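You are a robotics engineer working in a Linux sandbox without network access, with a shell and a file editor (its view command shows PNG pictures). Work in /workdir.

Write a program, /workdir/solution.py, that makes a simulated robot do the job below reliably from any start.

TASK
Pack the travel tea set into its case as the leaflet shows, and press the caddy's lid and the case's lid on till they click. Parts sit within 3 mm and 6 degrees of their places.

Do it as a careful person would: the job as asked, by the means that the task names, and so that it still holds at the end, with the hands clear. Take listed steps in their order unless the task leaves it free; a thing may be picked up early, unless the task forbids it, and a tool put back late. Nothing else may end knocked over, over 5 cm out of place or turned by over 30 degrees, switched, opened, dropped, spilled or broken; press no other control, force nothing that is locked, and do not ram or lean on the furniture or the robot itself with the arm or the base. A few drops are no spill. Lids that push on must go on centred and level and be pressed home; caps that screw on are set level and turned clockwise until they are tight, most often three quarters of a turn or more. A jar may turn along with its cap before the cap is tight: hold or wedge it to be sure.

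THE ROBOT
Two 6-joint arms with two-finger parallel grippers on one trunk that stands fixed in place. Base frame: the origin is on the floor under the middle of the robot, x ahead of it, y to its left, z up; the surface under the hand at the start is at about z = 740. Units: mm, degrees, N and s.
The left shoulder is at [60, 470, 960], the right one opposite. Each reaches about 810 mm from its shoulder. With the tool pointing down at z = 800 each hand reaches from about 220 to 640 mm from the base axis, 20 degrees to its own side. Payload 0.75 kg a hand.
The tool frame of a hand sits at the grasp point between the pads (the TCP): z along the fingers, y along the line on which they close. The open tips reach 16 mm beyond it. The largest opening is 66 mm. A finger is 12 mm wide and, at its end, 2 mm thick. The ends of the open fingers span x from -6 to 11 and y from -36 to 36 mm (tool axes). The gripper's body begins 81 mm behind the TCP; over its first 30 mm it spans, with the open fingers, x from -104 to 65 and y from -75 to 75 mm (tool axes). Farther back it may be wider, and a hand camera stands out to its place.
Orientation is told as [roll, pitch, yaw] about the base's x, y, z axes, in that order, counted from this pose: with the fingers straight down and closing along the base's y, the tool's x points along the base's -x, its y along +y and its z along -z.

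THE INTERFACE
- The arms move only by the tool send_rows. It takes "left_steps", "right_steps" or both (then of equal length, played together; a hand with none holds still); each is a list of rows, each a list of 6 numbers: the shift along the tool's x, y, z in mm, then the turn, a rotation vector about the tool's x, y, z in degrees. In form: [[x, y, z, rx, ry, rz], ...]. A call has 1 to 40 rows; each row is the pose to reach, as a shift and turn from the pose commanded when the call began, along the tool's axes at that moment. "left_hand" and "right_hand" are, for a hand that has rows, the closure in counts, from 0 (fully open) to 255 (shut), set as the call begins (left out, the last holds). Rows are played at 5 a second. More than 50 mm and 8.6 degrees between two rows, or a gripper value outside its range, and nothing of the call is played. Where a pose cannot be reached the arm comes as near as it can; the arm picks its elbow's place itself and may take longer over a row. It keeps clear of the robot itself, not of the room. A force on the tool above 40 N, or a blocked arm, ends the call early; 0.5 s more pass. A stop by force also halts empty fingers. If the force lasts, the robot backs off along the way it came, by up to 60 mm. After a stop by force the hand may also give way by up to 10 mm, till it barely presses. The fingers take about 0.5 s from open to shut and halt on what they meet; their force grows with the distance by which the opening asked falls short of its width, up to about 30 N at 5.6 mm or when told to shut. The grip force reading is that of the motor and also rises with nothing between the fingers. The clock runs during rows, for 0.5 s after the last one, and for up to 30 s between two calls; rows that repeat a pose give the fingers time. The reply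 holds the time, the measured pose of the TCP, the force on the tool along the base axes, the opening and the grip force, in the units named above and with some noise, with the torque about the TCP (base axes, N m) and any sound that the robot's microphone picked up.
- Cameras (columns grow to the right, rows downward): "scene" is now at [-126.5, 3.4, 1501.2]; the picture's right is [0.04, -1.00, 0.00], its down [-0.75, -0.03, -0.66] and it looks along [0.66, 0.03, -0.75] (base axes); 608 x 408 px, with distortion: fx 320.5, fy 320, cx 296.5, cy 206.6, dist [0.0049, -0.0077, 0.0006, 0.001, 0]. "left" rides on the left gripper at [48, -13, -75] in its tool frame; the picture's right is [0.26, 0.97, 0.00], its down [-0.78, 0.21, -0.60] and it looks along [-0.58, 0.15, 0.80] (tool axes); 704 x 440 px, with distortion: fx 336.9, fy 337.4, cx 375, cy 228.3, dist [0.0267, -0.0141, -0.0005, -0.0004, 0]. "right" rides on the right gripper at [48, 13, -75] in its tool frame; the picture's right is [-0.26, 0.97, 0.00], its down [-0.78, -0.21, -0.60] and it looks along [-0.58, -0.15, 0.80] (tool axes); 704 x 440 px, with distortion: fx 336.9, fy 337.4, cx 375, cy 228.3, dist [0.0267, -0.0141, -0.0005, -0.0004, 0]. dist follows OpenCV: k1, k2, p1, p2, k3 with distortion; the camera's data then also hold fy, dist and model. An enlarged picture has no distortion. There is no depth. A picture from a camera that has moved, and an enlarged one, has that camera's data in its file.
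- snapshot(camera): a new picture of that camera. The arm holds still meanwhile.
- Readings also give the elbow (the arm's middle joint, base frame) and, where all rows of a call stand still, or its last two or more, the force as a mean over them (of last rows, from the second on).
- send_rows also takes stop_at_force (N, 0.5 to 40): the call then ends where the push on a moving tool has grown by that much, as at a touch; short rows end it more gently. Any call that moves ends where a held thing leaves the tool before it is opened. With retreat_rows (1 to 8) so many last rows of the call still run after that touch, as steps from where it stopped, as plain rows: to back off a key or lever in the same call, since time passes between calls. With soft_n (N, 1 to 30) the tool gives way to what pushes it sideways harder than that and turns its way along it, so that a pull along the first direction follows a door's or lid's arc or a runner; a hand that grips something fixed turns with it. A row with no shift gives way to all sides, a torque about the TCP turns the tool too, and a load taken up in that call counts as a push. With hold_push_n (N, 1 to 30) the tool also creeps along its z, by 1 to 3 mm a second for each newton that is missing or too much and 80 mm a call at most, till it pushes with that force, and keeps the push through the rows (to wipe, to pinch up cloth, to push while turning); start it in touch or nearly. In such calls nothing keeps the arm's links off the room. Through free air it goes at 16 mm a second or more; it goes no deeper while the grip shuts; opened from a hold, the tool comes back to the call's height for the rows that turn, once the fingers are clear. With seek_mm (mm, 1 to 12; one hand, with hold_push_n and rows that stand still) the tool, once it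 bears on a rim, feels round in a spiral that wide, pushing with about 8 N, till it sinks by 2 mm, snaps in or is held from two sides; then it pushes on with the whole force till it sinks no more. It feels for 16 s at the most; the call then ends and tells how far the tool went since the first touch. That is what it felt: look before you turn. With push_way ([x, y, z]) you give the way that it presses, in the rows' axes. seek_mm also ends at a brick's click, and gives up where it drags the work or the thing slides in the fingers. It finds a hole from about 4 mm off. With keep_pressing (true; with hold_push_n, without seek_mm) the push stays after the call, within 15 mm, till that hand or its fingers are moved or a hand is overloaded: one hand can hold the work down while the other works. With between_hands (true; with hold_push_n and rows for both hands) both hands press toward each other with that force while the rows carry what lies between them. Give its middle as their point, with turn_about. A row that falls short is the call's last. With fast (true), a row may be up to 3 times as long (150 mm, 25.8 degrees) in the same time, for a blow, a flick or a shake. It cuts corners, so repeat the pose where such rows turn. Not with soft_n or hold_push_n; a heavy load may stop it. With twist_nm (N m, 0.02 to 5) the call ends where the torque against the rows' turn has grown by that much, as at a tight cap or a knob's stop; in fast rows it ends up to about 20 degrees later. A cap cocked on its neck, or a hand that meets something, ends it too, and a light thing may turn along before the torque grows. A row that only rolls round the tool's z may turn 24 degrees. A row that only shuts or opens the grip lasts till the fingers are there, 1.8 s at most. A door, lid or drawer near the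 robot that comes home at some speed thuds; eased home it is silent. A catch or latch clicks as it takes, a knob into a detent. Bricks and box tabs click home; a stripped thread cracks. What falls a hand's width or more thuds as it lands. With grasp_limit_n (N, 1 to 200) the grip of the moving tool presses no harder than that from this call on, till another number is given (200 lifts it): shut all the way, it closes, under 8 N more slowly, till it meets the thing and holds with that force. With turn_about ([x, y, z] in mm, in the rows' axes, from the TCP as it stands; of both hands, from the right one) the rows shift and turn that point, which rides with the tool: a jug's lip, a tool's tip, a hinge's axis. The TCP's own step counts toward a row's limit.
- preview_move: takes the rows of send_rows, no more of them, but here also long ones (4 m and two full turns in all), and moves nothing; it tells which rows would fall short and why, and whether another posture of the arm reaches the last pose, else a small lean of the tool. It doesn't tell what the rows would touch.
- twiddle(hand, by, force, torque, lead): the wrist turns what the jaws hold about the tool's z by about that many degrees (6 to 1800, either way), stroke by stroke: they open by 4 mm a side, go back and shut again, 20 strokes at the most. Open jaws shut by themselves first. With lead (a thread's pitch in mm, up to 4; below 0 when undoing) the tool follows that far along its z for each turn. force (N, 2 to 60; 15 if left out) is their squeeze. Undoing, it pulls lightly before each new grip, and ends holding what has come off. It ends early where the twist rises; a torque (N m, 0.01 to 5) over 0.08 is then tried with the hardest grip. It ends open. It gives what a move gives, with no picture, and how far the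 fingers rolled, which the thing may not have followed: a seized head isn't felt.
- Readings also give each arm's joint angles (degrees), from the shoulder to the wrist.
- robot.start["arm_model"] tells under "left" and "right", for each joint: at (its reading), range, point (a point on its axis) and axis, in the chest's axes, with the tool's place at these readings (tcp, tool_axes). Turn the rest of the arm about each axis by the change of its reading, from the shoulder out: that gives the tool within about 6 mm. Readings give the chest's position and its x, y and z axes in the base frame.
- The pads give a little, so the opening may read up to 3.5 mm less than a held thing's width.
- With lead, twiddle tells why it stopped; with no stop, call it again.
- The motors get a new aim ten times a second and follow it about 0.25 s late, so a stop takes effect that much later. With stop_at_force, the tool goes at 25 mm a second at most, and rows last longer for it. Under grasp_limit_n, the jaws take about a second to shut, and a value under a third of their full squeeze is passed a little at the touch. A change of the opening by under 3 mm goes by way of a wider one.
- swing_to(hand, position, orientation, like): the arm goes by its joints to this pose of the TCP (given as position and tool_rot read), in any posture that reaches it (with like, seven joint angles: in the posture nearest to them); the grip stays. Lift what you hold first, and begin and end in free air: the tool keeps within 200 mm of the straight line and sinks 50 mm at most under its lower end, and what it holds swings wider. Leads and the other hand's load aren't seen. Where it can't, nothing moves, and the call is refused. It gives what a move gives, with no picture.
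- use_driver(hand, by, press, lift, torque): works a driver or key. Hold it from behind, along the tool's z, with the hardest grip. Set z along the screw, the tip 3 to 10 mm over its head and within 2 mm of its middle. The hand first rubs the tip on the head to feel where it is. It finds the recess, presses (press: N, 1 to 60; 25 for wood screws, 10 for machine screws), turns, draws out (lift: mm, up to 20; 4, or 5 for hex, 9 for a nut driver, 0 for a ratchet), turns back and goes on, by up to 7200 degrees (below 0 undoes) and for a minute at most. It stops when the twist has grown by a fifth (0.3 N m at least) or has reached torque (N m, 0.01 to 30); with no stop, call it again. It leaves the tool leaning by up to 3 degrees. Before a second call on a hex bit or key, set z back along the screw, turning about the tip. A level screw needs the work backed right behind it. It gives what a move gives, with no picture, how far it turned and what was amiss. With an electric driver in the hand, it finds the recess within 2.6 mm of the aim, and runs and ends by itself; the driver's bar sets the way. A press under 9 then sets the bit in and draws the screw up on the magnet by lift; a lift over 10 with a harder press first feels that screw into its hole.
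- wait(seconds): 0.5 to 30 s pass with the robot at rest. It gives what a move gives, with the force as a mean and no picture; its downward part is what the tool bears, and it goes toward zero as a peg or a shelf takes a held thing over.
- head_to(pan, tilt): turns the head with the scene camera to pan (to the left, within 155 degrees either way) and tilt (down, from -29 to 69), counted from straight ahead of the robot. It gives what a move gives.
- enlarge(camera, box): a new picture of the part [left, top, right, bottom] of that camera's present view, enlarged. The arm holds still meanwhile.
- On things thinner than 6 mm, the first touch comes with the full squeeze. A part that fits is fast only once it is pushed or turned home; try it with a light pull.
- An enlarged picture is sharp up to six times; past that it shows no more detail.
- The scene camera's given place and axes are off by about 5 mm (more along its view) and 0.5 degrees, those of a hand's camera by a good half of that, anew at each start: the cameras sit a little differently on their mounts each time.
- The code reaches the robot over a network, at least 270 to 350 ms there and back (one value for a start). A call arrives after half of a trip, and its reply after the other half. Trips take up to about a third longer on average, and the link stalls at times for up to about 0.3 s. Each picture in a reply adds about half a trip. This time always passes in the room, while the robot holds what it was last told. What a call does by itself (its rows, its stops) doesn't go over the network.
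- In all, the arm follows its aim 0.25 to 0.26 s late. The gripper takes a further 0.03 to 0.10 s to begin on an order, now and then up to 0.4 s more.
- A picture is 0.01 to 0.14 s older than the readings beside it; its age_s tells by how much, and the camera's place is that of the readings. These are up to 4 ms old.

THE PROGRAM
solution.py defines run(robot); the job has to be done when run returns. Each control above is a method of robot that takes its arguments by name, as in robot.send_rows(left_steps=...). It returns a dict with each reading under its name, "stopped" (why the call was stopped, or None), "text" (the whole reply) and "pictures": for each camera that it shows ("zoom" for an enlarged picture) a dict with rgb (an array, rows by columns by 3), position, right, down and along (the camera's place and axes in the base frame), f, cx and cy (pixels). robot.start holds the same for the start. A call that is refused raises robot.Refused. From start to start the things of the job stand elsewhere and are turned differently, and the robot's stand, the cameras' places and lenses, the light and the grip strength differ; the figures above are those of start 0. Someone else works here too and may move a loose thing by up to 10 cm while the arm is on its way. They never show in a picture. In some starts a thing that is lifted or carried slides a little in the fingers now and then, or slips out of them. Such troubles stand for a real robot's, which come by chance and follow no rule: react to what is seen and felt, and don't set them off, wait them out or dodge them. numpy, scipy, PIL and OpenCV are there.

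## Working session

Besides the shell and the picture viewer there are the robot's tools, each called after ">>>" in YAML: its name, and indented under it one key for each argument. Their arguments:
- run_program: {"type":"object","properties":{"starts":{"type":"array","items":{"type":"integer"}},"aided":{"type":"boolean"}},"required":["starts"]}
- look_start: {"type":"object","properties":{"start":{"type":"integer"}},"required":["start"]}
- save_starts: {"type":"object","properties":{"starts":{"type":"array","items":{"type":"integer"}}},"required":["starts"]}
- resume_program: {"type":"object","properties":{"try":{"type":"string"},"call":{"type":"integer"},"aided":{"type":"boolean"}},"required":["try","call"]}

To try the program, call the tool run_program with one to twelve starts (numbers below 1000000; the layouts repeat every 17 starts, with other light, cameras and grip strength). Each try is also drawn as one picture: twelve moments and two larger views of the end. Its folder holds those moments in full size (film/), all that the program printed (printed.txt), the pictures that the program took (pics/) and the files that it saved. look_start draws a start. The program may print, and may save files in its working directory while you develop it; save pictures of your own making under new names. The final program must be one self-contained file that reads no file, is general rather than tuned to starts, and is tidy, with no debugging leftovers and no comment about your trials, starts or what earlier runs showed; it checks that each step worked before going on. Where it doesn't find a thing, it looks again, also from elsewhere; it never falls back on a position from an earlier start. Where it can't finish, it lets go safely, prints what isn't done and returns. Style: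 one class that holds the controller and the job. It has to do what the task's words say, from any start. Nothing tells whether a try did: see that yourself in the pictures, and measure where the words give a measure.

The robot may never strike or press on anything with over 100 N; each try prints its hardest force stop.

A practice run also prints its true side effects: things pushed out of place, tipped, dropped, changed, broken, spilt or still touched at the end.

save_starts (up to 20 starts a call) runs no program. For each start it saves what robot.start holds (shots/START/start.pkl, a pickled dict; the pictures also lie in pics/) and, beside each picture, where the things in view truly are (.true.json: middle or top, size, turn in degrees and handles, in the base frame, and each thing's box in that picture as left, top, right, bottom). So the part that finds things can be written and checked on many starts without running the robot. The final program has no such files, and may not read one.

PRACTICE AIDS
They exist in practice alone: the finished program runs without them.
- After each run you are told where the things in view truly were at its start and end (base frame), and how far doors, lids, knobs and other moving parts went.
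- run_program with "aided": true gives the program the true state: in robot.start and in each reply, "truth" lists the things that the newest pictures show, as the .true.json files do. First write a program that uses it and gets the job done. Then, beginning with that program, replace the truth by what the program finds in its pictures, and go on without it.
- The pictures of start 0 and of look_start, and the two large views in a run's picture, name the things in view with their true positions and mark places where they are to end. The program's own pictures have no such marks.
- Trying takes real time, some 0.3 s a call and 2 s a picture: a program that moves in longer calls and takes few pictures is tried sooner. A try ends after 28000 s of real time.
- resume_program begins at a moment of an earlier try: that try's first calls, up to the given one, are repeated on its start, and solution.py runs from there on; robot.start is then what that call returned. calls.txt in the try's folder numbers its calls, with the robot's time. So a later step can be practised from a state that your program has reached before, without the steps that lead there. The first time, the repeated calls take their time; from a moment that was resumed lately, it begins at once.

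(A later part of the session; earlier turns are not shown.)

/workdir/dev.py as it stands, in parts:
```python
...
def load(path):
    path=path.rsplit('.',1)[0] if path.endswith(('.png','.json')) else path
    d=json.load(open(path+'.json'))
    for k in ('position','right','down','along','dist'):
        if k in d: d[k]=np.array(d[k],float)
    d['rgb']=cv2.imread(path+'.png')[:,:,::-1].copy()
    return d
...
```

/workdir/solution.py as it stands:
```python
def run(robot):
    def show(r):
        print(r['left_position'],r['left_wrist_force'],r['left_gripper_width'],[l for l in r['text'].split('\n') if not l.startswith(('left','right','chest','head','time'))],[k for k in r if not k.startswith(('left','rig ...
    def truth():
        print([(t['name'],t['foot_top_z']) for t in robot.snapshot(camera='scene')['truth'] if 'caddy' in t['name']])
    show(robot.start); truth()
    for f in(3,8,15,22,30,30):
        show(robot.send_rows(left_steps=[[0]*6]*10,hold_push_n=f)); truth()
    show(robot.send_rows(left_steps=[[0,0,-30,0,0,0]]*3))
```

```bash
cd /workdir && cat p3_models.py p4_vision.py
```

```text
FOAM_TOP = 38.0
WELLS = {'pot': (-61, 20.5, 37, 8), 'cups 1': (12, 33, 25, 14.5), 'cups 2': (72, 33, 25, 14.5),
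         'persimmon': (16, -32, 20, 24), 'caddy': (72, -30, 23, 8)}   # x, y, radius, floor
SLOT = (-56, -42, 44, 12, 31)                                         # x, y, half length, half width, floor

SHAPES = {
    'case': Shape(
        [ring(r, FOAM_TOP, 1, centre=(x, y), count=round(1.5 * r)) for x, y, r, _ in WELLS.values()]
        + [rectangle(*SLOT[2:4], FOAM_TOP, 1, centre=SLOT[:2], corner=2),
           rectangle(105, 65, FOAM_TOP, -1, corner=7, pitch=5)],
        130, FOAM_TOP, lambda p: in_box(p, (-104, -64, 0), (104, 64, FOAM_TOP - 1)), box=(110, 70)),
    'pitcher': Round(
        [(0, 0), (34, 0), (36, 2), (36, 55), (33.5, 55), (33.5, 4), (0, 4)],
        [ring(35, 54, 0, 1.2), ring(35, 54, 0, -1.2)], clear=True),
    'teapot': Round(
        [(0, 0), (30, 0), (32.5, 3), (32.5, 36), (37, 36), (37, 46), (33.5, 46), (33.5, 39), (29.5, 39), (29.5, 4), (0, 4)],
        [ring(36.5, 45.5, -1, 0.5), ring(33.5, 46, 1), ring(29.5, 39, 1)], [((32.5, 4), (32.5, 34))]),
    'strainer': Round(
        [(0, 0), (28.5, 0), (28.5, 28), (32.5, 28), (32.5, 30), (25.5, 30), (25.5, 3), (0, 3)],
        [ring(32.5, 30, -1), ring(25.5, 30, 1)], [((28.5, 2), (28.5, 26))]),
    'teapot lid': Round(
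        [(0, 0), (24, 0), (24, 6), (32.5, 6), (32.5, 8), (6, 15), (5, 18), (7.5, 20), (7.5, 26), (6, 28), (0, 28)],
        [ring(32, 7.5, -1, 0.5), ring(6, 28, 0, count=24)]),
    'cup': Round(
        [(0, 0), (15, 0), (15, 3), (17, 3), (26, 30), (24.3, 30), (15.3, 5), (0, 5)],
        [ring(25.5, 29.5, -1, 0.5)], [((17, 3), (26, 30))]),
    'caddy': Round(
        [(0, 0), (22, 0), (22, 47), (19.3, 47), (19.3, 57.5), (0, 57.5)],
        [ring(22.1, 0.4, 1), ring(21.9, 47), ring(18.6, 57.8, 1)], [((22.1, 2), (22.1, 44))]),
    'caddy lid': Round(
        [(0, 0), (22.4, 0), (22.4, 14.5), (21, 16), (0, 16)],
        [ring(20.9, 16.2), ring(22.3, 14.4), ring(22.3, 0.3)], [((22.3, 1), (22.3, 14))]),
    'persimmon': Fruit(18.9, 30, ring(7.2, 14.7, 0, 11.7), 3.2),
    'scoop': Shape(
        [line((-42, y, 17), (42, y, 17), Y * way, -1, pitch=3) for y, way in ((11, 1), (8.5, -1), (-8.5, 1), (-11, -1))]
        + [line((x, y - 1, 17), (x, y + 1, 17), X * np.sign(x), -1, pitch=0.5) for x in (-43, 43) for y in (-9.75, 9.75)]
        + [trough_end(x, radius) for x in (-43, 43) for radius in (8.5, 11)],
        45, 17, lambda p: (in_box(p, (-42.7, -11, 0), (42.7, 11, 16.7))
                           & (np.abs(np.hypot(p[..., 1], np.minimum(p[..., 2] - 11, 0)) - 9.75) < 1)), box=(43, 11)),
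    'case lid': Shape(
        [rectangle(109.7, 69.7, 68.6, corner=9, pitch=7), rectangle(110, 70, 0.3, corner=9, pitch=8),
         rectangle(43, 6.8, 90.2, 0, 2, corner=1, pitch=3)]
        + [rectangle(30.2, 10.2, 68.6, -1, centre=(0, y), corner=1, pitch=2.5) for y in (-42.1, 42.1)],
        130, 92, lambda p: in_box(p, (-109, -69, 0), (109, 69, 67.8)) | in_box(p, (-44, -8, 0), (44, 8, 91)), box=(110, 70)),
}


def fingers(opening):
    """The two fingers, about the point between their tips; their inner faces draw apart toward the hand."""
    def solid(points):
        back, x, y = -points[..., 2], points[..., 0], np.abs(points[..., 1]) - opening / 2
        bulge = np.clip(back - 42, 0, 12) * 0.85
        return ((back > -1) & (back < 85) & (y > 0.1 * back - 1) & (y < np.minimum(2.5 + 0.46 * back, 28))
                & (x > -6.2 - 0.37 * back) & (x < np.minimum(6 + 0.19 * back + bulge, 27)))

    def spot(x, y, back):
        return [x, side * (y + opening / 2), -back]
    edges = []
    for side in (-1, 1):
        edges += [line(spot(5.2, 1.75, 1), spot(11.5, 16.9, 34), X + side * Y, 1, pitch=1.5),
                  line(spot(-5.5, 0.1, 1), spot(-17.7, 3.5, 34), -X - side * Y, 1, pitch=1.5),
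                  line(spot(-4.5, 0, 0), spot(4.4, 0, 0), Z - side * Y, 1, pitch=0.5)]
    return Shape(edges, 64, -84, solid, hollow=True)


def hand_points(opening):
    """Points on the outside of the fingers and under the gripper's body."""
    finger = [(x, side * (opening / 2 + y), -back)
              for back in (0, 8, 16, 28, 42, 60, 80) for side in (-1, 1)
              for x in (-6 - 0.37 * back, 0, 6 + 0.3 * back) for y in (0.1 * back, min(2 + 0.46 * back, 28))]
    body = [(x, y, -z) for x in np.linspace(-108, 62, 8) for y in np.linspace(-75, 75, 7) for z in (95, 127)]
    return np.array(finger + body + [(52, y, -82) for y in (-25, 0, 25)], float)

# ---------------------------------------------------------------- pictures

def sample(image, pixels):
    pixels = np.asarray(pixels, np.float32)
    if pixels.ndim == 2:
        return sample(image, pixels[None])[0]
    return cv2.remap(image, pixels, None, cv2.INTER_LINEAR, borderMode=cv2.BORDER_REPLICATE)


class Fit:
    """A thing's pose in a camera's frame, what the picture tells of it, and how well it matches."""

    def __init__(self, frame, information, score, seen):
        self.frame, self.information, self.score, self.seen = frame, information, score, seen


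class Picture:
    """One picture, with the pose of its camera (x right, y down, z along the view)."""
    STRIDE = 0.5   # pixels between samples across an edge

    def __init__(self, data):
        self.rgb = np.asarray(data['rgb'])
        self.size = np.array(self.rgb.shape[1::-1])
        self.focal = np.array([data['f'], data.get('fy', data['f'])], float)
        self.centre = np.array([data['cx'], data['cy']], float)
        self.lens = np.asarray(data.get('dist', np.zeros(5)), float)
        axes = np.array([data['right'], data['down'], data['along']], float).T
        self.camera = pose(data['position'], Rotation.from_matrix(axes).as_matrix())
        self.smooth = cv2.GaussianBlur(self.rgb.astype(np.float32), (0, 0), 0.7)
        self.screens = []   # (shape, pose in the camera's frame) of what may hide other things

    def pixels(self, points):
        flat = np.clip(points[..., :2] / np.maximum(points[..., 2:], 1e-3), -1.6, 1.6)
        x, y = flat[..., 0], flat[..., 1]
        k1, k2, p1, p2, k3 = self.lens
        r2 = x * x + y * y
        gain = 1 + r2 * (k1 + r2 * (k2 + r2 * k3))
        bent = np.stack([x * gain + 2 * p1 * x * y + p2 * (r2 + 2 * x * x),
                         y * gain + 2 * p2 * x * y + p1 * (r2 + 2 * y * y)], axis=-1)
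        return bent * self.focal + self.centre

    def holds(self, pixels, border=3):
        return np.all((pixels > border) & (pixels < self.size - 1 - border), axis=-1)

    def visible_edges(self, shape, frame):
        eye = inverse(frame)[:3, 3]
        edges = shape.edges(eye)
        points = apply(frame, edges[:, :3]) + self.outward(edges, frame) * edges[:, 9:10]
        keep = self.holds(self.pixels(points)) & (points[:, 2] > 10)
        if not shape.hollow:
            keep[keep] = ~shape.hides(apply(inverse(frame), points[keep]), eye)
        for other, where in self.screens:
            back = inverse(where)
            keep[keep] = ~other.hides(apply(back, points[keep]), back[:3, 3], start=0.0)
        return edges[keep]

    @staticmethod
    def outward(edges, frame):
        way = unit(np.cross(edges[:, 3:6] @ frame[:3, :3].T, apply(frame, edges[:, :3])))
        return way * np.sign(np.sum(way * (edges[:, 6:9] @ frame[:3, :3].T), axis=1))[:, None]

    def trace(self, edges, frame):
        """Pixels and outward normals of edge points, and how a twist moves them along these."""
        out = self.outward(edges, frame)
        points = apply(frame, edges[:, :3]) + out * edges[:, 9:10]
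        pixels = self.pixels(points)
        slopes = np.stack([self.pixels(points + 0.1 * axis) - pixels for axis in np.eye(3)], axis=-1) / 0.1
        tangent = unit(np.einsum('nij,nj->ni', slopes, edges[:, 3:6] @ frame[:3, :3].T))
        normals = np.c_[-tangent[:, 1], tangent[:, 0]]
        normals *= np.sign(np.einsum('ni,nij,nj->n', normals, slopes, out))[:, None]
        pull = np.einsum('ni,nij->nj', normals, slopes)
        return pixels, normals, np.c_[pull, np.cross(points - frame[:3, 3], pull) * RAD]

    def responses(self, edges, pixels, normals, reach):
        """Contrast across each edge, at offsets of up to reach pixels: from 0 (none) toward 1."""
        count = int(np.ceil(reach / self.STRIDE))
        offsets = np.arange(-count - 2, count + 3) * self.STRIDE
        spots = pixels[:, None] + offsets[:, None] * normals[:, None]
        tangents = np.c_[-normals[:, 1], normals[:, 0]][:, None]
        colour = sum(sample(self.smooth, spots + side * tangents) for side in (-1.5, 0, 1.5)) / 3
        change = colour[:, 4:] - colour[:, :-4]
        light = change.mean(axis=2)
        tint = norm(change - light[..., None])
        signed = np.where(edges[:, 10:] == 0, np.abs(light), np.maximum(light * edges[:, 10:], -0.3 * light * edges[:, 10:]))
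        contrast = np.hypot(signed, tint) / (colour.mean(axis=(1, 2))[:, None] + 40)
        return offsets[2:-2], contrast / (contrast + 0.06) * self.holds(spots[:, 2:-2], 1)

    def ridges(self, edges, pixels, normals, reach):
        """The responses where they peak, and the exact offsets of these peaks."""
        offsets, response = self.responses(edges, pixels, normals, reach + self.STRIDE)
        before, here, after = response[:, :-2], response[:, 1:-1], response[:, 2:]
        peak = (here >= before) & (here > after)
        exact = offsets[1:-1] + self.STRIDE * np.clip(0.5 * (before - after) / (before - 2 * here + after - 1e-9), -1, 1)
        return exact, here * peak

    def guess(self, shape, frame, doubt, tries=1500, best=3):
        """Poses within the doubt (a covariance) whose edges fall on those of the picture."""
        edges = self.visible_edges(shape, frame)
        if len(edges) < 12:
            return []
        pixels, normals, slopes = self.trace(edges, frame)
        random = np.random.default_rng(0)
        root = np.linalg.cholesky(doubt)
        width = np.sqrt(np.mean((slopes @ root) ** 2) * 6)
        exact, strength = self.ridges(edges, pixels, normals, min(3.5 * width, 45) + 3)
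        half, rows = exact.shape[1] // 2, np.arange(len(edges))
        draws = random.normal(size=(tries, 6)) * 1.2
        for blur in np.geomspace(max(width / 3, 1.5), 1.0, 4):
            span = np.arange(-int(4 * blur), int(4 * blur) + 1)
            near = np.max([np.roll(strength, k, axis=1) * np.exp(-0.5 * (k * self.STRIDE / blur) ** 2) for k in span], axis=0)
            columns = np.clip(np.rint(draws @ (slopes @ root).T / self.STRIDE).astype(int) + half, 0, 2 * half)
            merit = near[rows, columns].mean(axis=1) - 0.004 * np.sum(draws ** 2, axis=1)
            leaders = draws[np.argsort(-merit)[:tries // 15]]
            local = np.linalg.inv(np.eye(6) + (slopes @ root).T @ (slopes @ root) / len(edges) / (0.4 * blur) ** 2)
            draws = np.vstack([leaders, np.repeat(leaders, 14, axis=0)
                               + random.normal(size=(14 * len(leaders), 6)) @ np.linalg.cholesky(local).T * 0.6])
        kept = []
        for twist in leaders @ root.T:
            if len(kept) < best and all(np.std(slopes @ (twist - other)) > 1.5 for other in kept):
                kept.append(twist)
        return [nudged(frame, twist) for twist in kept]

    def refine(self, shape, frame, expected, doubt, blurs=(3, 2.2, 1.5, 1.2, 1, 1)):
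        """Pulls the edges onto those of the picture, held toward the expected pose by its doubt."""
        prior = np.linalg.inv(doubt)
        for step, blur in enumerate(blurs):
            if step % 3 == 0:
                edges = self.visible_edges(shape, frame)
                if len(edges) < 12:
                    return None
            pixels, normals, slopes = self.trace(edges, frame)
            exact, strength = self.ridges(edges, pixels, normals, 2.5 * blur)
            merit = strength ** 2 * np.exp(-0.5 * (exact / (1.3 * blur)) ** 2)
            pick = np.arange(len(edges)), merit.argmax(axis=1)
            miss, found = exact[pick], strength[pick]
            twist = np.zeros(6)
            for _ in range(3):
                weight = found ** 2 / (1 + ((miss - slopes @ twist) / (0.6 * blur)) ** 2) ** 2
                information = slopes.T @ (slopes * weight[:, None]) * 1.5
                twist = np.linalg.solve(information + prior, slopes.T @ (miss * weight) * 1.5 + prior @ gap(frame, expected))
            frame = nudged(frame, twist)
        score = np.mean(found * np.exp(-0.5 * ((miss - slopes @ twist) / 0.9) ** 2))
        return Fit(frame, information, score, len(edges))

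    def fit(self, shape, expected, doubt, start=None):
        """The best match of a shape near the expected pose (in the camera's frame), or None."""
        starts = self.guess(shape, expected, doubt) if start is None else self.guess(shape, *start)
        fits = [self.refine(shape, frame, expected, doubt) for frame in starts]

        def merit(fit):
            off = gap(expected, fit.frame)
            return fit.score - 0.003 * off @ np.linalg.solve(doubt, off)
        return max(filter(None, fits), key=merit, default=None)
```

```bash
cd /workdir && cat p5_world.py
```

```text
# ---------------------------------------------------------------- what is where

class Belief:
    """A Kalman filter over all that is known only roughly: arms, cameras and things."""

    def __init__(self):
        self.members, self.covariance = [], np.zeros((0, 0))

    def enrol(self, member, doubt):
        first = len(self.covariance)
        self.members.append(member)
        self.covariance = block_diag(self.covariance, doubt)
        return slice(first, len(self.covariance))

    def doubt(self, slopes):
        return slopes @ self.covariance @ slopes.T

    def learn(self, slopes, information, pull):
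        """Takes in a measured twist; pull is the information times what was measured."""
        gain = self.covariance @ slopes.T @ np.linalg.inv(np.eye(len(slopes)) + information @ self.doubt(slopes))
        change = gain @ pull
        self.covariance -= gain @ information @ slopes @ self.covariance
        self.covariance = (self.covariance + self.covariance.T) / 2
        for member in self.members:
            member.correct(change[member.slots])


class Frame:
    """A pose in the belief, which rides on a parent or stands in the base frame."""

    def __init__(self, belief, local, doubt, parent=None):
        self.belief, self.local, self.parent = belief, local, parent
        self.slots = belief.enrol(self, doubt)

    @property
    def pose(self):
        return self.parent.pose @ self.local if self.parent else self.local

    @property
    def place(self):
        return self.pose[:3, 3]

    def correct(self, change):
        self.local = nudged(self.local, change)

    def slopes(self):
        """How the pose, as a twist, depends on the belief's unknowns."""
        outer = self.parent.pose[:3, :3] if self.parent else np.eye(3)
        result = np.zeros((6, len(self.belief.covariance)))
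        result[:, self.slots] = both(outer)
        return result + lever(outer @ self.local[:3, 3]) @ self.parent.slopes() if self.parent else result

    def seen_from(self, other):
        """The pose in another's frame, and its slopes."""
        if other is None:
            return self.pose, self.slopes()
        outer, inner = other.pose, self.pose
        return inverse(outer) @ inner, both(outer).T @ (self.slopes() - lever(inner[:3, 3] - outer[:3, 3]) @ other.slopes())

    def ride_on(self, parent):
        self.local, slopes = self.seen_from(parent)
        self.parent = parent
        change = np.eye(len(self.belief.covariance))
        change[self.slots] = slopes
        self.belief.covariance = change @ self.belief.covariance @ change.T

    def loosen(self, doubt):
        self.belief.covariance[self.slots, self.slots] += doubt

    def reset(self, local, doubt, parent=None):
        self.local, self.parent = local, parent
        self.belief.covariance[self.slots] = self.belief.covariance[:, self.slots] = 0
        self.loosen(doubt)


class Thing(Frame):
    def __init__(self, belief, kind, local, doubt):
        super().__init__(belief, local, doubt)
        self.kind, self.shape = kind, SHAPES[kind]

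    @property
    def top(self):
        return self.place[2] + self.shape.height

    def distance(self, points):
        return self.shape.distance(apply(inverse(upright(*self.place, yaw_of(self.pose))), points))


# ---------------------------------------------------------------- arms

DOWN = np.diag([-1.0, 1.0, -1.0])   # the tool's axes with the fingers straight down


class Arm:
    """An arm's geometry, the error of its readings, and the friction of its joints."""
    UPPER, FOREARM, HAND = np.array([60.0, 0, 300]), 300.0, 199.7
    FLANGE = np.array([[0, 0, 1], [0, 1, 0], [-1, 0, 0]], float)
    TIPS = pose((4, 0, 16))   # the frame that is steered, the "tool", lies between the fingertips
    STRETCH = 596             # the farthest that the wrist goes from the shoulder
    STIFFNESS = np.array([0.75, 4.6, 4.0, 0.18, 0.65, 0.18])   # N m a degree
    LOWEST, HIGHEST = np.array([-100, -60, 28, -90, 15, -155]), np.array([100, 67, 165, 90, 120, 155])

    def __init__(self, belief, side, start):
        self.belief, self.side = belief, side
        self.sign = 1 if side == 'left' else -1
        self.shoulder = np.array([60.0, 470 * self.sign, 960])
        self.senses = np.array([-self.sign, 1, 1, -self.sign, 1, -self.sign])
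        self.errors = np.zeros(15)   # of the joints' zeros, their sag under weight, the shoulder's place
        self.slots = belief.enrol(self, np.diag(np.r_[[2.0] * 6, 0.01, 1, 2, 0.01, 6, 0.01, [3] * 3] ** 2))
        self.tool = Frame(belief, self.TIPS, spread(3, 2), self)
        self.told_mount = inverse(self.reading(start)) @ Picture(start['pictures'][side]).camera
        self.camera = Frame(belief, inverse(self.TIPS) @ self.told_mount, spread(3, 0.35), self.tool)
        self.lead = np.zeros((2, 6))   # friction beyond the model, going backward and forward
        self.commanded = self.reading(start)
        self.joints = self.solve(self.commanded)
        self.opening, self.load = start[side + '_gripper_width'], None
        self.borne = 0.0               # the weight that hangs on the tool

    def reading(self, reply):
        turn = Rotation.from_euler('xyz', reply[self.side + '_tool_rot'], degrees=True)
        return pose(reply[self.side + '_position'], turn.as_matrix() @ DOWN)

    def note(self, reply):
        """Takes in the readings of a reply; the pose and the joints are each rounded, so both are used."""
        joints = np.delete(reply[self.side + '_joint angles'], 2)
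        tool, turning = self.turning(joints)
        weighted = turning.T / [0.08, 0.08, 0.08, 0.04, 0.04, 0.04] / 0.06
        self.joints = joints + np.linalg.solve(weighted @ turning + np.eye(6) / 0.04 ** 2, weighted @ gap(tool, self.reading(reply)))
        self.opening = reply[self.side + '_gripper_width']

    def chain(self, joints):
        """The tool's pose at these joint angles, and a point on and the axis of each joint."""
        angles = joints * self.senses
        waist = rot(Z * angles[0])
        upper = waist @ rot(Y * angles[1])
        fore = upper @ rot(Y * (angles[2] - 90))
        rolled = fore @ rot(X * angles[3])
        bent = rolled @ rot(Y * angles[4])
        elbow = self.shoulder + upper @ self.UPPER
        wrist = elbow + fore[:, 0] * self.FOREARM
        axes = np.array([Z, waist[:, 1], waist[:, 1], fore[:, 0], rolled[:, 1], bent[:, 0]]) * self.senses[:, None]
        return (pose(wrist + bent[:, 0] * self.HAND, bent @ rot(X * angles[5]) @ self.FLANGE),
                np.array([self.shoulder, self.shoulder, elbow, wrist, wrist, wrist]), axes)

    def turning(self, joints):
        """The pose at these joint angles, and its twist for a degree of each."""
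        tool, points, axes = self.chain(joints)
        return tool, np.c_[np.cross(axes, tool[:3, 3] - points) * RAD, axes].T

    def solve(self, tool):
        """The joint angles for a pose of the tool; out of reach, the arm is stretched toward it."""
        wrist = tool[:3, 3] - self.HAND * tool[:3, 2] - self.shoulder
        upper, crook = norm(self.UPPER), np.arctan2(self.UPPER[0], self.UPPER[2])
        bend = np.arccos(np.clip((wrist @ wrist - upper ** 2 - self.FOREARM ** 2) / (2 * upper * self.FOREARM), -1, 1))
        rise = np.arctan2(wrist[2], norm(wrist[:2])) + np.arctan2(self.FOREARM * np.sin(bend), upper + self.FOREARM * np.cos(bend))
        first = np.array([np.arctan2(wrist[1], wrist[0]), np.pi / 2 - crook - rise, bend + crook]) / RAD
        rest = (rot(Z * first[0]) @ rot(Y * (first[1] + first[2] - 90))).T @ tool[:3, :3] @ self.FLANGE.T
        last = [np.arctan2(rest[1, 0], -rest[2, 0]), np.arccos(np.clip(rest[0, 0], -1, 1)), np.arctan2(rest[0, 1], rest[0, 2])]
        return np.r_[first, np.array(last) / RAD] * self.senses

    def weight(self, joints):
        """How hard the arm's weight turns each joint, about 1 at the stretched shoulder."""
        tool, points, axes = self.chain(joints)
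        elbow, wrist = points[2:4]
        masses = [(0.4 * self.shoulder + 0.6 * elbow, 1.0, 2), ((elbow + wrist) / 2, 0.9, 3), (wrist + 90 * tool[:3, 2], 1.0, 6)]
        return -sum(mass * np.cross(axes, spot - points)[:, 2] * (np.arange(6) < borne) for spot, mass, borne in masses) / 1000

    def true_joints(self, joints):
        return joints + self.errors[:6] + self.errors[6:12] * self.weight(joints)

    @property
    def pose(self):
        return shifted(self.chain(self.true_joints(self.joints))[0], self.errors[12:])

    def slopes(self):
        turning = self.turning(self.true_joints(self.joints))[1]
        result = np.zeros((6, len(self.belief.covariance)))
        result[:, self.slots] = np.c_[turning, turning * self.weight(self.joints), np.eye(6, 3)]
        return result

    def correct(self, change):
        self.errors += change

    def joints_for(self, tool):
        """What the joints read when the tool truly stands at this pose."""
        joints = self.solve(self.flange_for(tool)) - self.errors[:6]
        return joints - self.errors[6:12] * self.weight(joints)

    def flange_for(self, tool):
        return shifted(tool @ inverse(self.tool.local), -self.errors[12:])

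    def stretch(self, tool):
        return norm(apply(self.flange_for(tool), -Z * self.HAND) - self.shoulder)

    def eased(self, tool):
        """The pose, leaning toward the shoulder as far as it takes to reach it."""
        axis = unit(np.cross(Z, self.shoulder - tool[:3, 3]))
        for _ in range(40):
            excess = self.stretch(tool) - self.STRETCH
            if excess < 0.05:
                break
            tool = nudged(tool, np.r_[0, 0, 0, axis * min(excess / 3.5, 3)])
        return tool

    def reaches(self, tool):
        if self.stretch(tool) > self.STRETCH:
            return False
        joints = self.solve(self.flange_for(tool))
        return np.all((joints > self.LOWEST) & (joints < self.HIGHEST))

    def between(self, start, goal, count):
        """Poses along a straight line, on which the wrist rolls the way that its range allows."""
        def parts(tool):
            axis = np.cross(tool[:3, 2], Z)
            tilt = unit(axis) * np.arcsin(min(norm(axis), 1)) / RAD
            ahead = np.arctan2(*(tool[:3, 3] - self.shoulder)[1::-1]) / RAD
            return np.r_[tool[:3, 3], tilt, ahead + wrapped(yaw_of(rot(-tilt) @ tool[:3, :3] @ DOWN) - ahead)]
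        first, last = parts(start), parts(goal)
        count = max(count, int(norm(last[3:] - first[3:]) / 6.5) + 1)
        return [pose(row[:3], rot(row[3:6]) @ rot(Z * row[6]) @ DOWN) for row in np.linspace(first, last, count + 1)[1:]]

    def order_for(self, joints, ways, force=(0, 0, 0)):
        """The pose to command so that the joints, moving these ways (-1 to 1), rest here under a force."""
        load = abs(self.weight(joints)[1])
        tool, turning = self.turning(joints)
        torques = force @ (lever(tool[:3, :3] @ self.TIPS[:3, 3]) @ turning)[:3] / RAD / 1000
        sag = np.array([0, 0.2 + 1.3 * load, 0.38, 0, 0.05, 0]) + torques / self.STIFFNESS
        friction = np.array([0.15, 0.45 + 0.7 * load, 0.35, 0.12, 0.17, 0.15])
        behind, ahead = self.lead + np.array([-friction, friction])
        return self.chain(joints - sag + (ahead + behind) / 2 + ways * (ahead - behind) / 2)[0]
```

```bash
cd /workdir && cat p6_job.py e0.py e3b.py
```

```text
# ---------------------------------------------------------------- the job

TABLE = 740.0
FULL_OPENING = 66.0
ON_TABLE = np.array([1, 1, 0.03, 0, 0, 1.0])

# Where the fingers bear on a part: how far from its axis, how high, how far the tips reach below
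# that, how thick it is there, and how wide the fingers stand before and after they hold it.
Grip = namedtuple('Grip', 'offset height depth width before after')
GRIPS = {
    'pitcher': Grip(34.8, 52, 7, 2.5, 18, 9),
    'teapot': Grip(35.2, 44, 3, 3.5, 13, 9),
    'strainer': Grip(28.9, 29, 4, 7.3, 20, 12),
    'teapot lid': Grip(0, 24, 4, 15, 36, 26),
    'cup': Grip(0, 29, 4, 52, 66, 59),
    'caddy': Grip(0, 44, 5, 44, 62, 50),
    'caddy lid': Grip(0, 10, 5, 46, 62, 54),
    'scoop': Grip(0, 14, 3, 22, 38, 26),
    'persimmon': Grip(0, 16, 2, 38, 56, 43),
    'case lid': Grip(0, 86, 7, 16, 44, 36),
}


def doubt_on_table(shift, turn):
    return spread((shift, shift, 0.2), (0.1, 0.1, turn))


class Packer:
    """Drives the robot through the job."""

    def __init__(self, robot):
        self.robot, self.belief = robot, Belief()
        self.arms = [Arm(self.belief, side, robot.start) for side in ('left', 'right')]
        self.things = []
        for arm in self.arms:
            self.find_fingers(arm, Picture(robot.start['pictures'][arm.side]))

    # ------------------------------------------------------------ moving

    def call(self, control, **arguments):
        reply = getattr(self.robot, control)(**arguments)
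        for arm in self.arms:
            before = arm.joints
            arm.note(reply)
            arm.tool.loosen(spread(0.2, 0.06) * min(norm(arm.joints - before) / 40, 1))
        return reply

    def swing(self, arm, position):
        self.call('swing_to', hand=arm.side, position=list(position), orientation=[0, 0, 0])
        arm.commanded = pose(position, DOWN)

    def send(self, arm, orders, opening=None, **options):
        """Plays commanded poses, and sets the opening of the fingers as they begin."""
        while orders:
            steps = [inverse(arm.commanded) @ order for order in orders[:40]]
            steps = list(takewhile(lambda step: norm(rotvec(step)) < 170, steps))
            options[arm.side + '_steps'] = [np.r_[step[:3, 3], rotvec(step)].tolist() for step in steps]
            if opening is not None:
                options[arm.side + '_hand'] = round(255 * (1 - opening / FULL_OPENING))
            reply = self.call('send_rows', **options)
            arm.commanded, orders = orders[len(steps) - 1], orders[len(steps):]
            if reply['stopped']:
                arm.commanded = arm.reading(reply)
                self.say('stopped', reply['stopped'])
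                break
        return reply

    def move(self, arm, *goals, speed=190, opening=None, free=True):
        """Takes the tool through these poses in straight lines. A move in free air tells the friction."""
        path = [arm.tool.pose]
        for goal in goals:
            path += arm.between(path[-1], goal, int(norm(gap(path[-1], goal)[:3]) / speed * 5) + 1)
        joints = np.array([arm.joints] + [arm.joints_for(arm.eased(step)) for step in path[1:]])
        steps = np.diff(joints, axis=0)
        ways = np.sign(steps) * (np.abs(steps) > [0.03, 0.06, 0.08, 0.08, 0.1, 0.15])
        orders = [arm.order_for(*row, -Z * arm.borne) for row in zip(joints[1:], ways)]
        orders += [orders[-1], arm.order_for(joints[-1], 0.3 * ways[-1], -Z * arm.borne)]
        reply = self.send(arm, paced(arm.commanded, orders), opening)
        if np.abs(joints[-1] - arm.joints).max() > 2.5:
            self.say('LOST', joints[-1], arm.joints, reply['text'])
        if free and not reply['stopped']:
            miss = np.clip(joints[-1] - arm.joints, -0.6, 0.6)
            arm.lead += miss * np.array([ways[-1] < 0, ways[-1] > 0]) * (0.5 if norm(steps[-1]) < 3 else 0.2)
        return reply

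    def settle(self, arm, goal, within=0.4, tries=5):
        for _ in range(tries):
            miss = gap(arm.tool.pose, goal)
            if norm(miss[:2]) < within and abs(miss[2]) < 2 * within and norm(miss[3:]) < 2 * within:
                break
            self.move(arm, goal, speed=40)

    def set_fingers(self, arm, opening):
        self.send(arm, [arm.commanded] * 2, opening)

    # ------------------------------------------------------------ seeing

    def find_fingers(self, arm, picture):
        """The fingers in the hand's own picture tell how its camera sits on the mount."""
        self.match(picture, arm.camera, arm.tool, fingers(arm.opening), floor=spread(0.1, 0.2))

    def look(self, arm):
        picture = Picture(self.robot.snapshot(camera=arm.side)['pictures'][arm.side])
        arm.joints = arm.solve(picture.camera @ inverse(arm.told_mount))
        return picture

    def screen(self, picture, camera, but):
        """Tells the picture what may hide the thing that is looked for."""
        back = inverse(camera.pose)
        picture.screens = [(thing.shape, back @ thing.pose) for thing in self.things if thing is not but]
        picture.screens += [(fingers(arm.opening), back @ arm.tool.pose) for arm in self.arms]

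    def match(self, picture, camera, frame, shape, least=0.0, floor=spread(0.15, 0.25)):
        """Fits a shape where the frame is believed to be, and learns from it if it scores well enough."""
        expected, slopes = frame.seen_from(camera)
        doubt = self.belief.doubt(slopes) + spread(0.4, 0.4)
        fit = picture.fit(shape, expected, doubt)
        if fit and fit.score >= least:
            pull = (fit.information + np.linalg.inv(doubt)) @ gap(expected, fit.frame)
            softened = np.linalg.inv(np.eye(6) + fit.information @ floor)
            self.belief.learn(slopes, softened @ fit.information, softened @ pull)
        return fit

    def measure(self, picture, camera, thing, least=0.35):
        self.screen(picture, camera, thing)
        fit = self.match(picture, camera, thing, thing.shape, least)
        return bool(fit and fit.score >= least)

    # ------------------------------------------------------------ planning

    def clearance(self, points, but=()):
        """The least room between these points and the things, or the table."""
        rooms = [np.maximum(thing.distance(points), points[..., 2] - thing.top).min()
                 for thing in self.things if thing not in but]
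        return min(rooms + [3 * (points[..., 2].min() - TABLE)])

    def travel(self, arm, goal, opening=None):
        """Goes up, over all that stands in the way, and down to the goal."""
        start, points = arm.tool.pose, hand_points(max(arm.opening, opening or 0))
        if arm.load:
            shape = arm.load.shape
            under = rectangle(*shape.box, 0, pitch=20) if shape.box.any() else ring(shape.radius, 0, count=12)
            points = np.vstack([points, apply(arm.load.local, under[:, :3])])
        height = min(start[2, 3], goal[2, 3])
        for step in map(arm.eased, [start] + arm.between(start, goal, int(norm(gap(start, goal)[:2]) / 20) + 1)):
            spots = apply(step, points)
            for thing in self.things:
                over = thing.distance(spots) < 15
                if thing is not arm.load and over.any():
                    height = max(height, step[2, 3] + thing.top + 15 - spots[over, 2].min())
        corners = [shifted(end, Z * max(0, height - end[2, 3])) for end in (start, goal)]
        return self.move(arm, *[corner for corner, end in zip(corners, (start, goal)) if corner[2, 3] > end[2, 3] + 1], goal, opening=opening)

    def hold_cost(self, arm, tool, opening, but):
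        """How awkward it is to have the tool here; infinite where the arm cannot."""
        if not (arm.reaches(shifted(tool, Z * 25)) and arm.reaches(tool)):
            return np.inf
        room = self.clearance(apply(tool, hand_points(opening)), but)
        roll = arm.solve(arm.flange_for(tool))[5]
        return max(0, 14 - room) ** 2 + (roll / 40) ** 2 + max(0, arm.stretch(tool) - 580) / 4


def paced(start, orders):
    """The same poses, with more between those that lie too far apart for one row."""
    result = []
    for order in orders:
        twist = gap(start, order)
        count = int(max(norm(twist[:3]) / 49, norm(twist[3:]) / 8.4)) + 1
        result += [nudged(start, twist * (k + 1) / count) for k in range(count)]
        start = order
    return result


def grip_pose(grip, yaw, lean, side=1):
    """The tool in a part's frame: closing across the way yaw, and leaning about the closing line."""
    return (upright(0, 0, grip.height, yaw) @ pose((0, side * grip.offset, 0), rot(-Y * lean) @ DOWN)
            @ pose(Z * grip.depth))

import pickle
NAMES={'fitted travel case':'case','glass pitcher':'pitcher','travel teapot':'teapot','china strainer':'strainer','travel teapot lid':'teapot lid','travel cup':'cup','pocket caddy':'caddy','clay persimmon':'persimmon','bamboo leaf scoop':'scoop','pocket caddy lid':'caddy lid','travel case lid':'case lid'}
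np.set_printoptions(suppress=True,linewidth=170,precision=2)
def tpose(t): return upright(t['centre'][0],t['centre'][1],t['foot_top_z'][0],t['yaw'])
class Exp(Packer):
    def __init__(s,robot):
        s.log=[]; s.t=0; s.truth=robot.start['truth']
        super().__init__(robot)
        for t in s.truth:
            if t['name'] in NAMES: s.things.append(Thing(s.belief,NAMES[t['name']],tpose(t),doubt_on_table(.5,.5)))
        s.case=s.one('case')
    def one(s,k): return [t for t in s.things if t.kind==k][0]
    def say(s,*a): print(f'{s.t:.0f}',*a)
    def call(s,c,**a):
        r=super().call(c,**a); s.t=r['time']; s.last=r
        if r.get('heard'): s.say('HEARD',r['heard'])
        return r
    def look(s,arm,tag=''):
        r=s.robot.snapshot(camera=arm.side); s.truth=r.get('truth',[]); p=r['pictures'][arm.side]; picture=Picture(p)
        arm.joints=arm.solve(picture.camera@inverse(arm.told_mount))
        s.log.append(dict(tag=tag,t=s.t,pic=p,side=arm.side,cam=arm.camera.pose,tool=arm.tool.pose,opening=arm.opening,things=[(t.kind,t.pose) for t in s.things],truth=s.truth))
        return picture
    def tr(s,thing):
        c=[t for t in s.truth if NAMES.get(t['name'])==thing.kind]
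        return min(c,key=lambda t:norm(np.array(t['centre'])-apply(thing.pose,Z*thing.shape.height/2))) if c else None
    def cmp(s,thing):
        t=s.tr(thing)
        return t and f"{thing.kind} est-true {(apply(thing.pose,Z*thing.shape.height/2)-t['centre']).round(1)} tilt {tilt_of(thing.pose):.1f}/{t['tilt']} foot {t['foot_top_z']}"
    def resync(s,thing):
        t=s.tr(thing)
        if t and norm(np.array(t['centre'][:2])-thing.place[:2])>6 and thing.parent is None:
            s.say('moved',thing.kind,t['centre']); thing.reset(tpose(t),doubt_on_table(.5,.5)); return True
    def plan(s,part,seat,arms=None):
        grip=GRIPS[part.kind]; best=(np.inf,)
        for arm in arms or s.arms:
            for side in (1,-1) if grip.offset else (1,):
                for lean in (0,7,14,21,28,35,42):
                    yaws=np.arange(-180,180,180 if part.shape.box.any() else 15)
                    base=lean**2/10+(2 if grip.offset and side!=arm.sign else 0)
                    if base>best[0]: break
                    pick=min((s.hold_cost(arm,part.pose@grip_pose(grip,y,lean,side),grip.before,[part]),y) for y in yaws)
                    put=min((s.hold_cost(arm,seat@grip_pose(grip,y,lean,side),grip.after,[part,s.case]+s.under(seat)),y) for y in yaws) if seat is not None else (0,0)
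                    if base+pick[0]+put[0]<best[0]: best=(base+pick[0]+put[0],arm,grip_pose(grip,pick[1],lean,side),grip_pose(grip,put[1],lean,side),lean,side,pick,put)
        return best
    def under(s,seat): return [t for t in s.things if t.parent is s.case and norm(t.place[:2]-seat[:2,3])<10]
    def park(s,arm): s.travel(arm,pose((340,400*arm.sign,1000),DOWN))
    def pick(s,part,seat):
        grip=GRIPS[part.kind]
        while True:
            plan=s.plan(part,seat)
            if len(plan)==1: s.say('no plan',part.kind); return
            cost,arm,hold,put=plan[:4]; s.say(part.kind,arm.side,'lean',plan[4:6],round(cost))
            other=s.arms[arm is s.arms[0]]
            if abs(other.tool.place[1])<330: s.park(other)
            tool=part.pose@hold; rise=part.top-tool[2,3]
            s.travel(arm,shifted(tool,Z*(rise+55)+unit(tool[:3,0]*[1,1,0])*30),opening=66)
            P=s.look(arm,'far '+part.kind)
            if s.resync(part): continue
            ok=s.measure(P,arm.camera,part)
            s.move(arm,shifted(part.pose@hold,Z*(rise+12)),speed=100)
            P=s.look(arm,'near '+part.kind)
            if s.resync(part): continue
            ok2=s.measure(P,arm.camera,part); break
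        s.move(arm,shifted(part.pose@hold,Z*(rise+3)),speed=40,opening=grip.before)
        s.settle(arm,shifted(part.pose@hold,Z*(rise+3)),.7)
        s.move(arm,part.pose@hold,speed=40); s.settle(arm,part.pose@hold,.7,2)
        miss=gap(arm.tool.pose,part.pose@hold); T0=arm.tool.pose
        s.set_fingers(arm,0); s.say(' seen',ok,ok2,'miss',miss,'width',arm.opening,'tool moved',gap(T0,arm.tool.pose)[:3])
        part.ride_on(arm.tool); part.loosen(spread((.7,1,.7),(3,2,1))); arm.load=part; L0=part.local
        s.move(arm,shifted(arm.tool.pose,Z*25),speed=60,free=False)
        if arm.opening<1:
            arm.load=None; part.reset(upright(*part.place[:2],740,yaw_of(part.pose)),doubt_on_table(4,5)); s.set_fingers(arm,66); return s.pick(part,seat)
        P=s.look(arm,'held '+part.kind); ok=s.measure(P,arm.camera,part)
        s.say(' held',ok,'width',arm.opening,'in hand',gap(L0,part.local),s.cmp(part))
        return arm,hold@inverse(put)
    def put(s,arm,turn,parent,local,entry,drop):
        part=arm.load; grip=GRIPS[part.kind]
        def goal(up): return shifted(parent.pose@local@inverse(turn)@inverse(part.local),Z*up)
        def see(tag):
            P=s.look(arm,tag+part.kind); s.resync(s.case)
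            return [s.measure(P,arm.camera,t) for t in dict.fromkeys([part,s.case,parent]) if t.kind not in('scoop','case lid')]
        g=goal(entry+35); s.travel(arm,shifted(g,unit(g[:3,0]*[1,1,0])*25)); ok=see('over ')
        s.move(arm,goal(entry+6),speed=80); ok2=see('close ')
        s.move(arm,goal(entry+2),speed=40); s.settle(arm,goal(entry+2))
        s.say(' at entry',ok,ok2,gap(arm.tool.pose,goal(entry+2)),s.cmp(part),s.cmp(s.case))
        s.move(arm,goal(max(entry-5,drop)),speed=20,free=False); m1=gap(arm.tool.pose,goal(max(entry-5,drop)))
        s.move(arm,goal(drop),speed=40,free=False); m2=gap(arm.tool.pose,goal(drop))
        s.look(arm,'down '+part.kind); s.say(' down',m1[:3],m2[:3],s.cmp(part))
        s.set_fingers(arm,grip.after); arm.load=None
        part.reset(local@inverse(turn),spread(.5,.7),parent)
        s.move(arm,shifted(arm.tool.pose,Z*25),shifted(arm.tool.pose,Z*50+unit(g[:3,0]*[1,1,0])*25),speed=80); s.set_fingers(arm,66)
        P=s.look(arm,'after '+part.kind); L0=part.local; ok=s.measure(P,arm.camera,part); s.say(' after',ok,gap(L0,part.local),s.cmp(part),s.cmp(s.case))
        part.ride_on(s.case)
    def pack(s,part,parent,local,entry,drop):
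        r=s.pick(part,parent.pose@local)
        if r: s.put(r[0],r[1],parent,local,entry,drop)
        return bool(r)
```

```bash
cd /workdir && cat e4.py lib.py fake.py; ls; ls runs shots/0 shots/0/pics; python3 -c "
import json;d=json.load(open('shots/0/pics/000_scene.true.json'));print(json.dumps(d,indent=0)[:3000])"
```

```text
def photos(s,arm,t,n=6,dist=150,tilts=(10,45)):
    got=0
    for tilt in tilts:
      for az in range(0,360,360//n):
        mid=apply(t.pose,Z*t.shape.height*.5)
        eye=rot(Z*az)@np.array([np.sin(tilt*RAD),0,np.cos(tilt*RAD)])
        best=None
        for roll in range(0,360,20):
            R=rot(Z*az)@rot(Y*tilt)@DOWN@rot(Z*roll); C=pose(mid+eye*dist,R@rot(-X*12)); T=C@inverse(arm.camera.local)
            if not arm.reaches(T) or s.clearance(apply(T,hand_points(66)))<20 or apply(T,hand_points(66))[:,0].max()>690 or abs(arm.joints_for(T)[5])>120: continue
            c=tilt_of(T@pose(rotation=DOWN))+abs(arm.solve(arm.flange_for(T))[5])*.1
            if best is None or c<best[0]: best=(c,T)
        if best and best[0]<55:
            s.travel(arm,best[1]); s.send(arm,[arm.commanded]); P=s.look(arm,'photo '+t.kind); s.resync(t)
            for o in s.things:
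                if o.kind in('cup','case','teapot','strainer') and norm(o.place-t.place)<220: s.resync(o); s.measure(P,arm.camera,o,.55)
            s.log[-1]['cam2']=arm.camera.pose; got+=1
    s.say('photos',t.kind,got)
def run(robot):
    s=Exp(robot); L,R=s.arms; o=s.one; c=s.case
    def well(n,up=0): x,y,r,f=WELLS[n]; return upright(x,y,f+up)
    def press(arm,spot,forces,thing,opening=0):
        T=arm.eased(pose(spot,DOWN)); s.travel(arm,shifted(T,Z*10),opening=opening); s.settle(arm,shifted(T,Z*4))
        s.move(arm,shifted(T,-Z*1),speed=20,free=False); T=arm.tool.pose; q=arm.joints_for(shifted(T,-Z*2)); w=np.sign(q-arm.joints)*[0,1,1,0,0,0]
        for f in forces:
            r=s.send(arm,[arm.order_for(q,w,Z*(f-k)) for k in(3,1,0,0,0)])
            s.say(' press',f,gap(T,arm.tool.pose),r[arm.side+'_wrist_force'],r[arm.side+'_ft_torque'],arm.joints-arm.solve(arm.commanded))
            if r['stopped']: break
        r=robot.send_rows(**{arm.side+'_steps':[[0]*6]*15},hold_push_n=30); arm.note(r); s.say(r['stopped'],gap(T,arm.tool.pose),[l for l in r['text'].split('\n') if not l.startswith(('left_','right_','chest','head'))],r[arm.side+'_wrist_force'])
        r=robot.send_rows(**{arm.side+'_steps':[[0,0,-40,0,0,0],[0,0,-70,0,0,0]]}); arm.note(r)
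        s.swing(arm,(340,300*arm.sign,950)); s.travel(arm,shifted(T,Z*60),opening=66); s.look(arm,'pressed'); s.say(s.cmp(thing))
    try:
        for a in s.arms: s.swing(a,(340,400*a.sign,1000))
        if round(c.place[0])==459:
            s.pack(o('caddy'),c,well('caddy'),30,.5) and s.pack(o('caddy lid'),o('caddy'),upright(0,0,51),7,.5)
            press(L,apply(o('caddy').pose,Z*67),(5,10,15,20,25,30,35),o('caddy lid'))
        else:
            photos(s,L,o('cup'),3,170,(20,))
            for k in('caddy','caddy lid','persimmon'): photos(s,L,o(k),5,140)
            s.park(L); photos(s,R,o('teapot'),4,170,(20,)); photos(s,R,o('scoop'),6,140); photos(s,R,o('case lid'),6,260,(5,30,55))
    finally:
        pickle.dump(s.log,open('log.pkl','wb'))
import glob,pickle,json,time
exec(''.join(open(f).read() for f in sorted(glob.glob('/workdir/p[0-9]_*.py'))))
np.set_printoptions(suppress=True,linewidth=170,precision=2)
NAMES={'fitted travel case':'case','glass pitcher':'pitcher','travel teapot':'teapot','china strainer':'strainer','travel teapot lid':'teapot lid','travel cup':'cup','pocket caddy':'caddy','clay persimmon':'persimmon','bamboo leaf scoop':'scoop','pocket caddy lid':'caddy lid','travel case lid':'case lid'}
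def tpose(t): return upright(t['centre'][0],t['centre'][1],t['foot_top_z'][0],t['yaw'])
def draw(P,items,scale=2,crop=None,pad=25):
    im=cv2.resize(P.rgb[:,:,::-1],None,fx=scale,fy=scale,interpolation=cv2.INTER_CUBIC); allp=[]
    for shape,frame,col in items:
        e=P.visible_edges(shape,frame)
        if len(e)==0: continue
        px=P.trace(e,frame)[0]; allp.append(px)
        for u,v in px: cv2.circle(im,(int(((u+.5)*scale-.5)*8),int(((v+.5)*scale-.5)*8)),9,col,-1,cv2.LINE_AA,3)
    if crop and allp:
        p=np.vstack(allp); lo=np.maximum(p.min(0)-pad,0)*scale; hi=(p.max(0)+pad)*scale
        im=im[int(lo[1]):int(hi[1]),int(lo[0]):int(hi[0])]; k=crop/max(im.shape[:2]); im=cv2.resize(im,None,fx=k,fy=k,interpolation=cv2.INTER_AREA if k<1 else cv2.INTER_CUBIC)
    return im
def grid(ims,cols,out):
    h=max(i.shape[0] for i in ims); w=max(i.shape[1] for i in ims); M=np.zeros(((len(ims)+cols-1)//cols*h,cols*w,3),np.uint8)
    for k,i in enumerate(ims): M[k//cols*h:k//cols*h+i.shape[0],k%cols*w:k%cols*w+i.shape[1]]=i
    cv2.imwrite(out,M)
# crude offline stand-in, to catch programming errors
import sys,pickle,json,glob,numpy as np,time
exec(open('/workdir/solution.py').read())
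class Fake:
    class Refused(Exception): pass
    def __init__(s,k):
        s.start=pickle.load(open(f'/workdir/shots/{k}/start.pkl','rb')); tr=json.load(open(glob.glob(f'/workdir/shots/{k}/pics/*scene.true.json')[0])); s.start['truth']=[v for v in tr.values() if isinstance(v,list)][0]
        B=Belief(); s.a={h:Arm(B,h,s.start) for h in('left','right')}; s.T={h:s.a[h].reading(s.start) for h in s.a}; s.w={h:66 for h in s.a}; s.t=0
    def reply(s):
        r=dict(time=s.t,stopped=None,text='')
        for h in s.a:
            r[h+'_position']=s.T[h][:3,3]; r[h+'_tool_rot']=Rotation.from_matrix(s.T[h][:3,:3]@DOWN).as_euler('xyz',degrees=True); r[h+'_joint angles']=np.insert(s.a[h].solve(s.T[h]),2,0); r[h+'_gripper_width']=s.w[h]; r[h+'_wrist_force']=r[h+'_ft_torque']=[0,0,0]
        return r
    def swing_to(s,hand,position,orientation): s.T[hand]=pose(position,Rotation.from_euler('xyz',orientation,degrees=True).as_matrix()@DOWN); return s.reply()
    def send_rows(s,**k):
        for h in s.a:
            if h+'_steps' in k:
                R=np.array(k[h+'_steps']); assert len(R)<=40; P=[pose()]+[pose(r[:3],rot(r[3:])) for r in R]
                for a,b in zip(P,P[1:]): assert norm(gap(a,b)[:3])<50 and norm(gap(a,b)[3:])<8.6
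                s.T[h]=s.T[h]@P[-1]; s.t+=len(R)*.2+.9
                if h+'_hand' in k: s.w[h]=66*(1-k[h+'_hand']/255)
        return s.reply()
    def snapshot(s,camera):
        p=dict(s.start['pictures'][camera]); C=s.T[camera]@s.a[camera].told_mount; p.update(position=C[:3,3],right=C[:3,0],down=C[:3,1],along=C[:3,2],rgb=p['rgb']*0)
        return dict(pictures={camera:p},truth=s.start['truth'])
t=time.time(); run(Fake(int(sys.argv[1]))); print(time.time()-t)
base.py
calib.py
dev.py
e0.py
e1.py
e2.py
e3.py
e3b.py
e4.py
exp.py
fake.py
fits004.pkl
kin.py
lib.py
mont.py
o.txt
p1_math.py
p2_shapes.py
p3_models.py
p4_vision.py
p5_world.py
p6_job.py
pics
runs
shots
show.py
solution.py
start0
t1.py
t2.py
t3.py
t4.py
t5.py
t6.py
t7.py
t8.py
t9.py
v
runs:
002_start0
003_start0
004_start0
004_start5
004_start8
005_start0
005_start3
006_start0
007_start0
007_start5
007_start8
008_start0
008_start5
008_start8
009_start0
010_start8
011_start0
011_start8
012_start0
012_start8
013_start0
013_start8
014_start8

shots/0:
pics
start.pkl

shots/0/pics:
000_left.json
000_left.png
000_left.true.json
000_right.json
000_right.png
000_right.true.json
000_scene.json
000_scene.png
000_scene.true.json
{
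"time_s": 0.0,
"things": [
{
"name": "fitted travel case",
"centre": [
525.0,
-20.0,
759.0
],
"size": [
220.0,
140.0,
38.0
],
"yaw": -90.0,
"tilt": 0,
"foot_top_z": [
740.0,
778.0
],
"box": [
278,
187,
353,
230
]
},
{
"name": "glass pitcher",
"centre": [
369.0,
-205.0,
767.0
],
"size": [
72.0,
72.0,
55.0
],
"yaw": -94.0,
"tilt": 0,
"foot_top_z": [
740.0,
795.0
],
"box": [
368,
233,
399,
267
]
},
{
"name": "travel teapot",
"centre": [
378.0,
-345.0,
763.0
],
"size": [
74.0,
74.0,
46.0
],
"yaw": -100.0,
"tilt": 0,
"foot_top_z": [
740.0,
786.0
],
"box": [
420,
235,
450,
264
]
},
{
"name": "china strainer",
"centre": [
418.0,
-506.0,
755.0
],
"size": [
65.0,
65.0,
30.0
],
"yaw": -179.0,
"tilt": 0,
"foot_top_z": [
740.0,
770.0
],
"box": [
474,
230,
503,
254
]
},
{
"name": "travel teapot lid",
"centre": [
352.0,
-73.0,
754.0
],
"size": [
65.0,
65.0,
28.0
],
"yaw": -162.0,
"tilt": 0,
"foot_top_z": [
740.0,
768.0
],
"box": [
321,
248,
345,
268
]
},
{
"name": "travel cup",
"centre": [
652.0,
153.0,
755.0
],
"size": [
52.0,
52.0,
30.0
],
"yaw": 75.0,
"tilt": 0,
"foot_top_z": [
740.0,
770.0
],
"box": [
259,
171,
270,
184
]
},
{
"name": "travel cup",
"centre": [
426.0,
393.0,
755.0
],
"size": [
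52.0,
52.0,
30.0
],
"yaw": -159.0,
"tilt": 0,
"foot_top_z": [
740.0,
770.0
],
"box": [
162,
219,
180,
235
]
},
{
"name": "travel cup",
"centre": [
525.0,
281.0,
755.0
],
"size": [
52.0,
52.0,
30.0
],
"yaw": -41.0,
"tilt": 0,
"foot_top_z": [
740.0,
770.0
],
"box": [
208,
195,
226,
212
]
},
{
"name": "travel cup",
"centre": [
372.0,
109.0,
755.0
],
"size": [
52.0,
52.0,
30.0
],
"yaw": -96.0,
"tilt": 0,
"foot_top_z": [
740.0,
770.0
],
"box": [
258,
237,
277,
255
]
},
{
"name": "travel cup",
"centre": [
316.0,
384.0,
755.0
],
"size": [
52.0,
52.0,
30.0
],
"yaw": -176.0,
"tilt": 0,
"foot_top_z": [
740.0,
770.0
],
"box": [
152,
250,
172,
268
]
},
{
"name": "travel cup",
"centre": [
522.0,
387.0,
755.0
],
"size": [
52.0,
52.0,
30.0
],
"yaw": 65.0,
"tilt": 0,
"foot_top_z": [
740.0,
770.0
],
"box": [
174,
195,
191,
211
]
},
{
"name": "pocket caddy",
"centre": [
323.0,
227.0,
769.0
],
"size": [
44.0,
44.0,
58.0
],
"yaw": -166.0,
"tilt": 0,
"foot_top_z": [
740.0,
798.0
],
"box": [
211,
246,
231,
271
]
},
{
"name": "clay persimmon",
"centre": [
375.0,
42.0,
755.0
],
"size": [
38.0,
38.0,
30.0
],
"yaw": 166.0,
"tilt": 0,
"foot_top_z": [
740.0,
770.0
],
"box": [
285,
240,
299,
255
]
},
{
"name": "bamboo leaf scoop",
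"centre": [
296.0,
-252.0,
748.0
],
"size": [
86.0,
22.0,
17.0
],
"yaw": -100.0,
"tilt": 0,
"foot_top_z": [
740.0,
757.0
],
"box": [
386,
270,
421,
287
]
},
{
"name": "pocket caddy lid",
"centre": [
441.0,
250.0,
748.0
],
"size": [
46.0,
46.0,
16.0
],
"yaw": -180.0,
"tilt": 0,
"foot_top_z": [
740.0,
756.0
],
"box": [
215,
221,
230,
235
]
},
{
"name": "travel case lid",
"centre": [
582.0,
-300.0,
786.0
],
"size": [
220.0,
140.0,
92.0
],
"yaw": 158.0,
"tilt": 0,
"foot_top_z": [
740.0,
832.0
],
"box": [
373,
161,
433,
231
]
}
]
}
```

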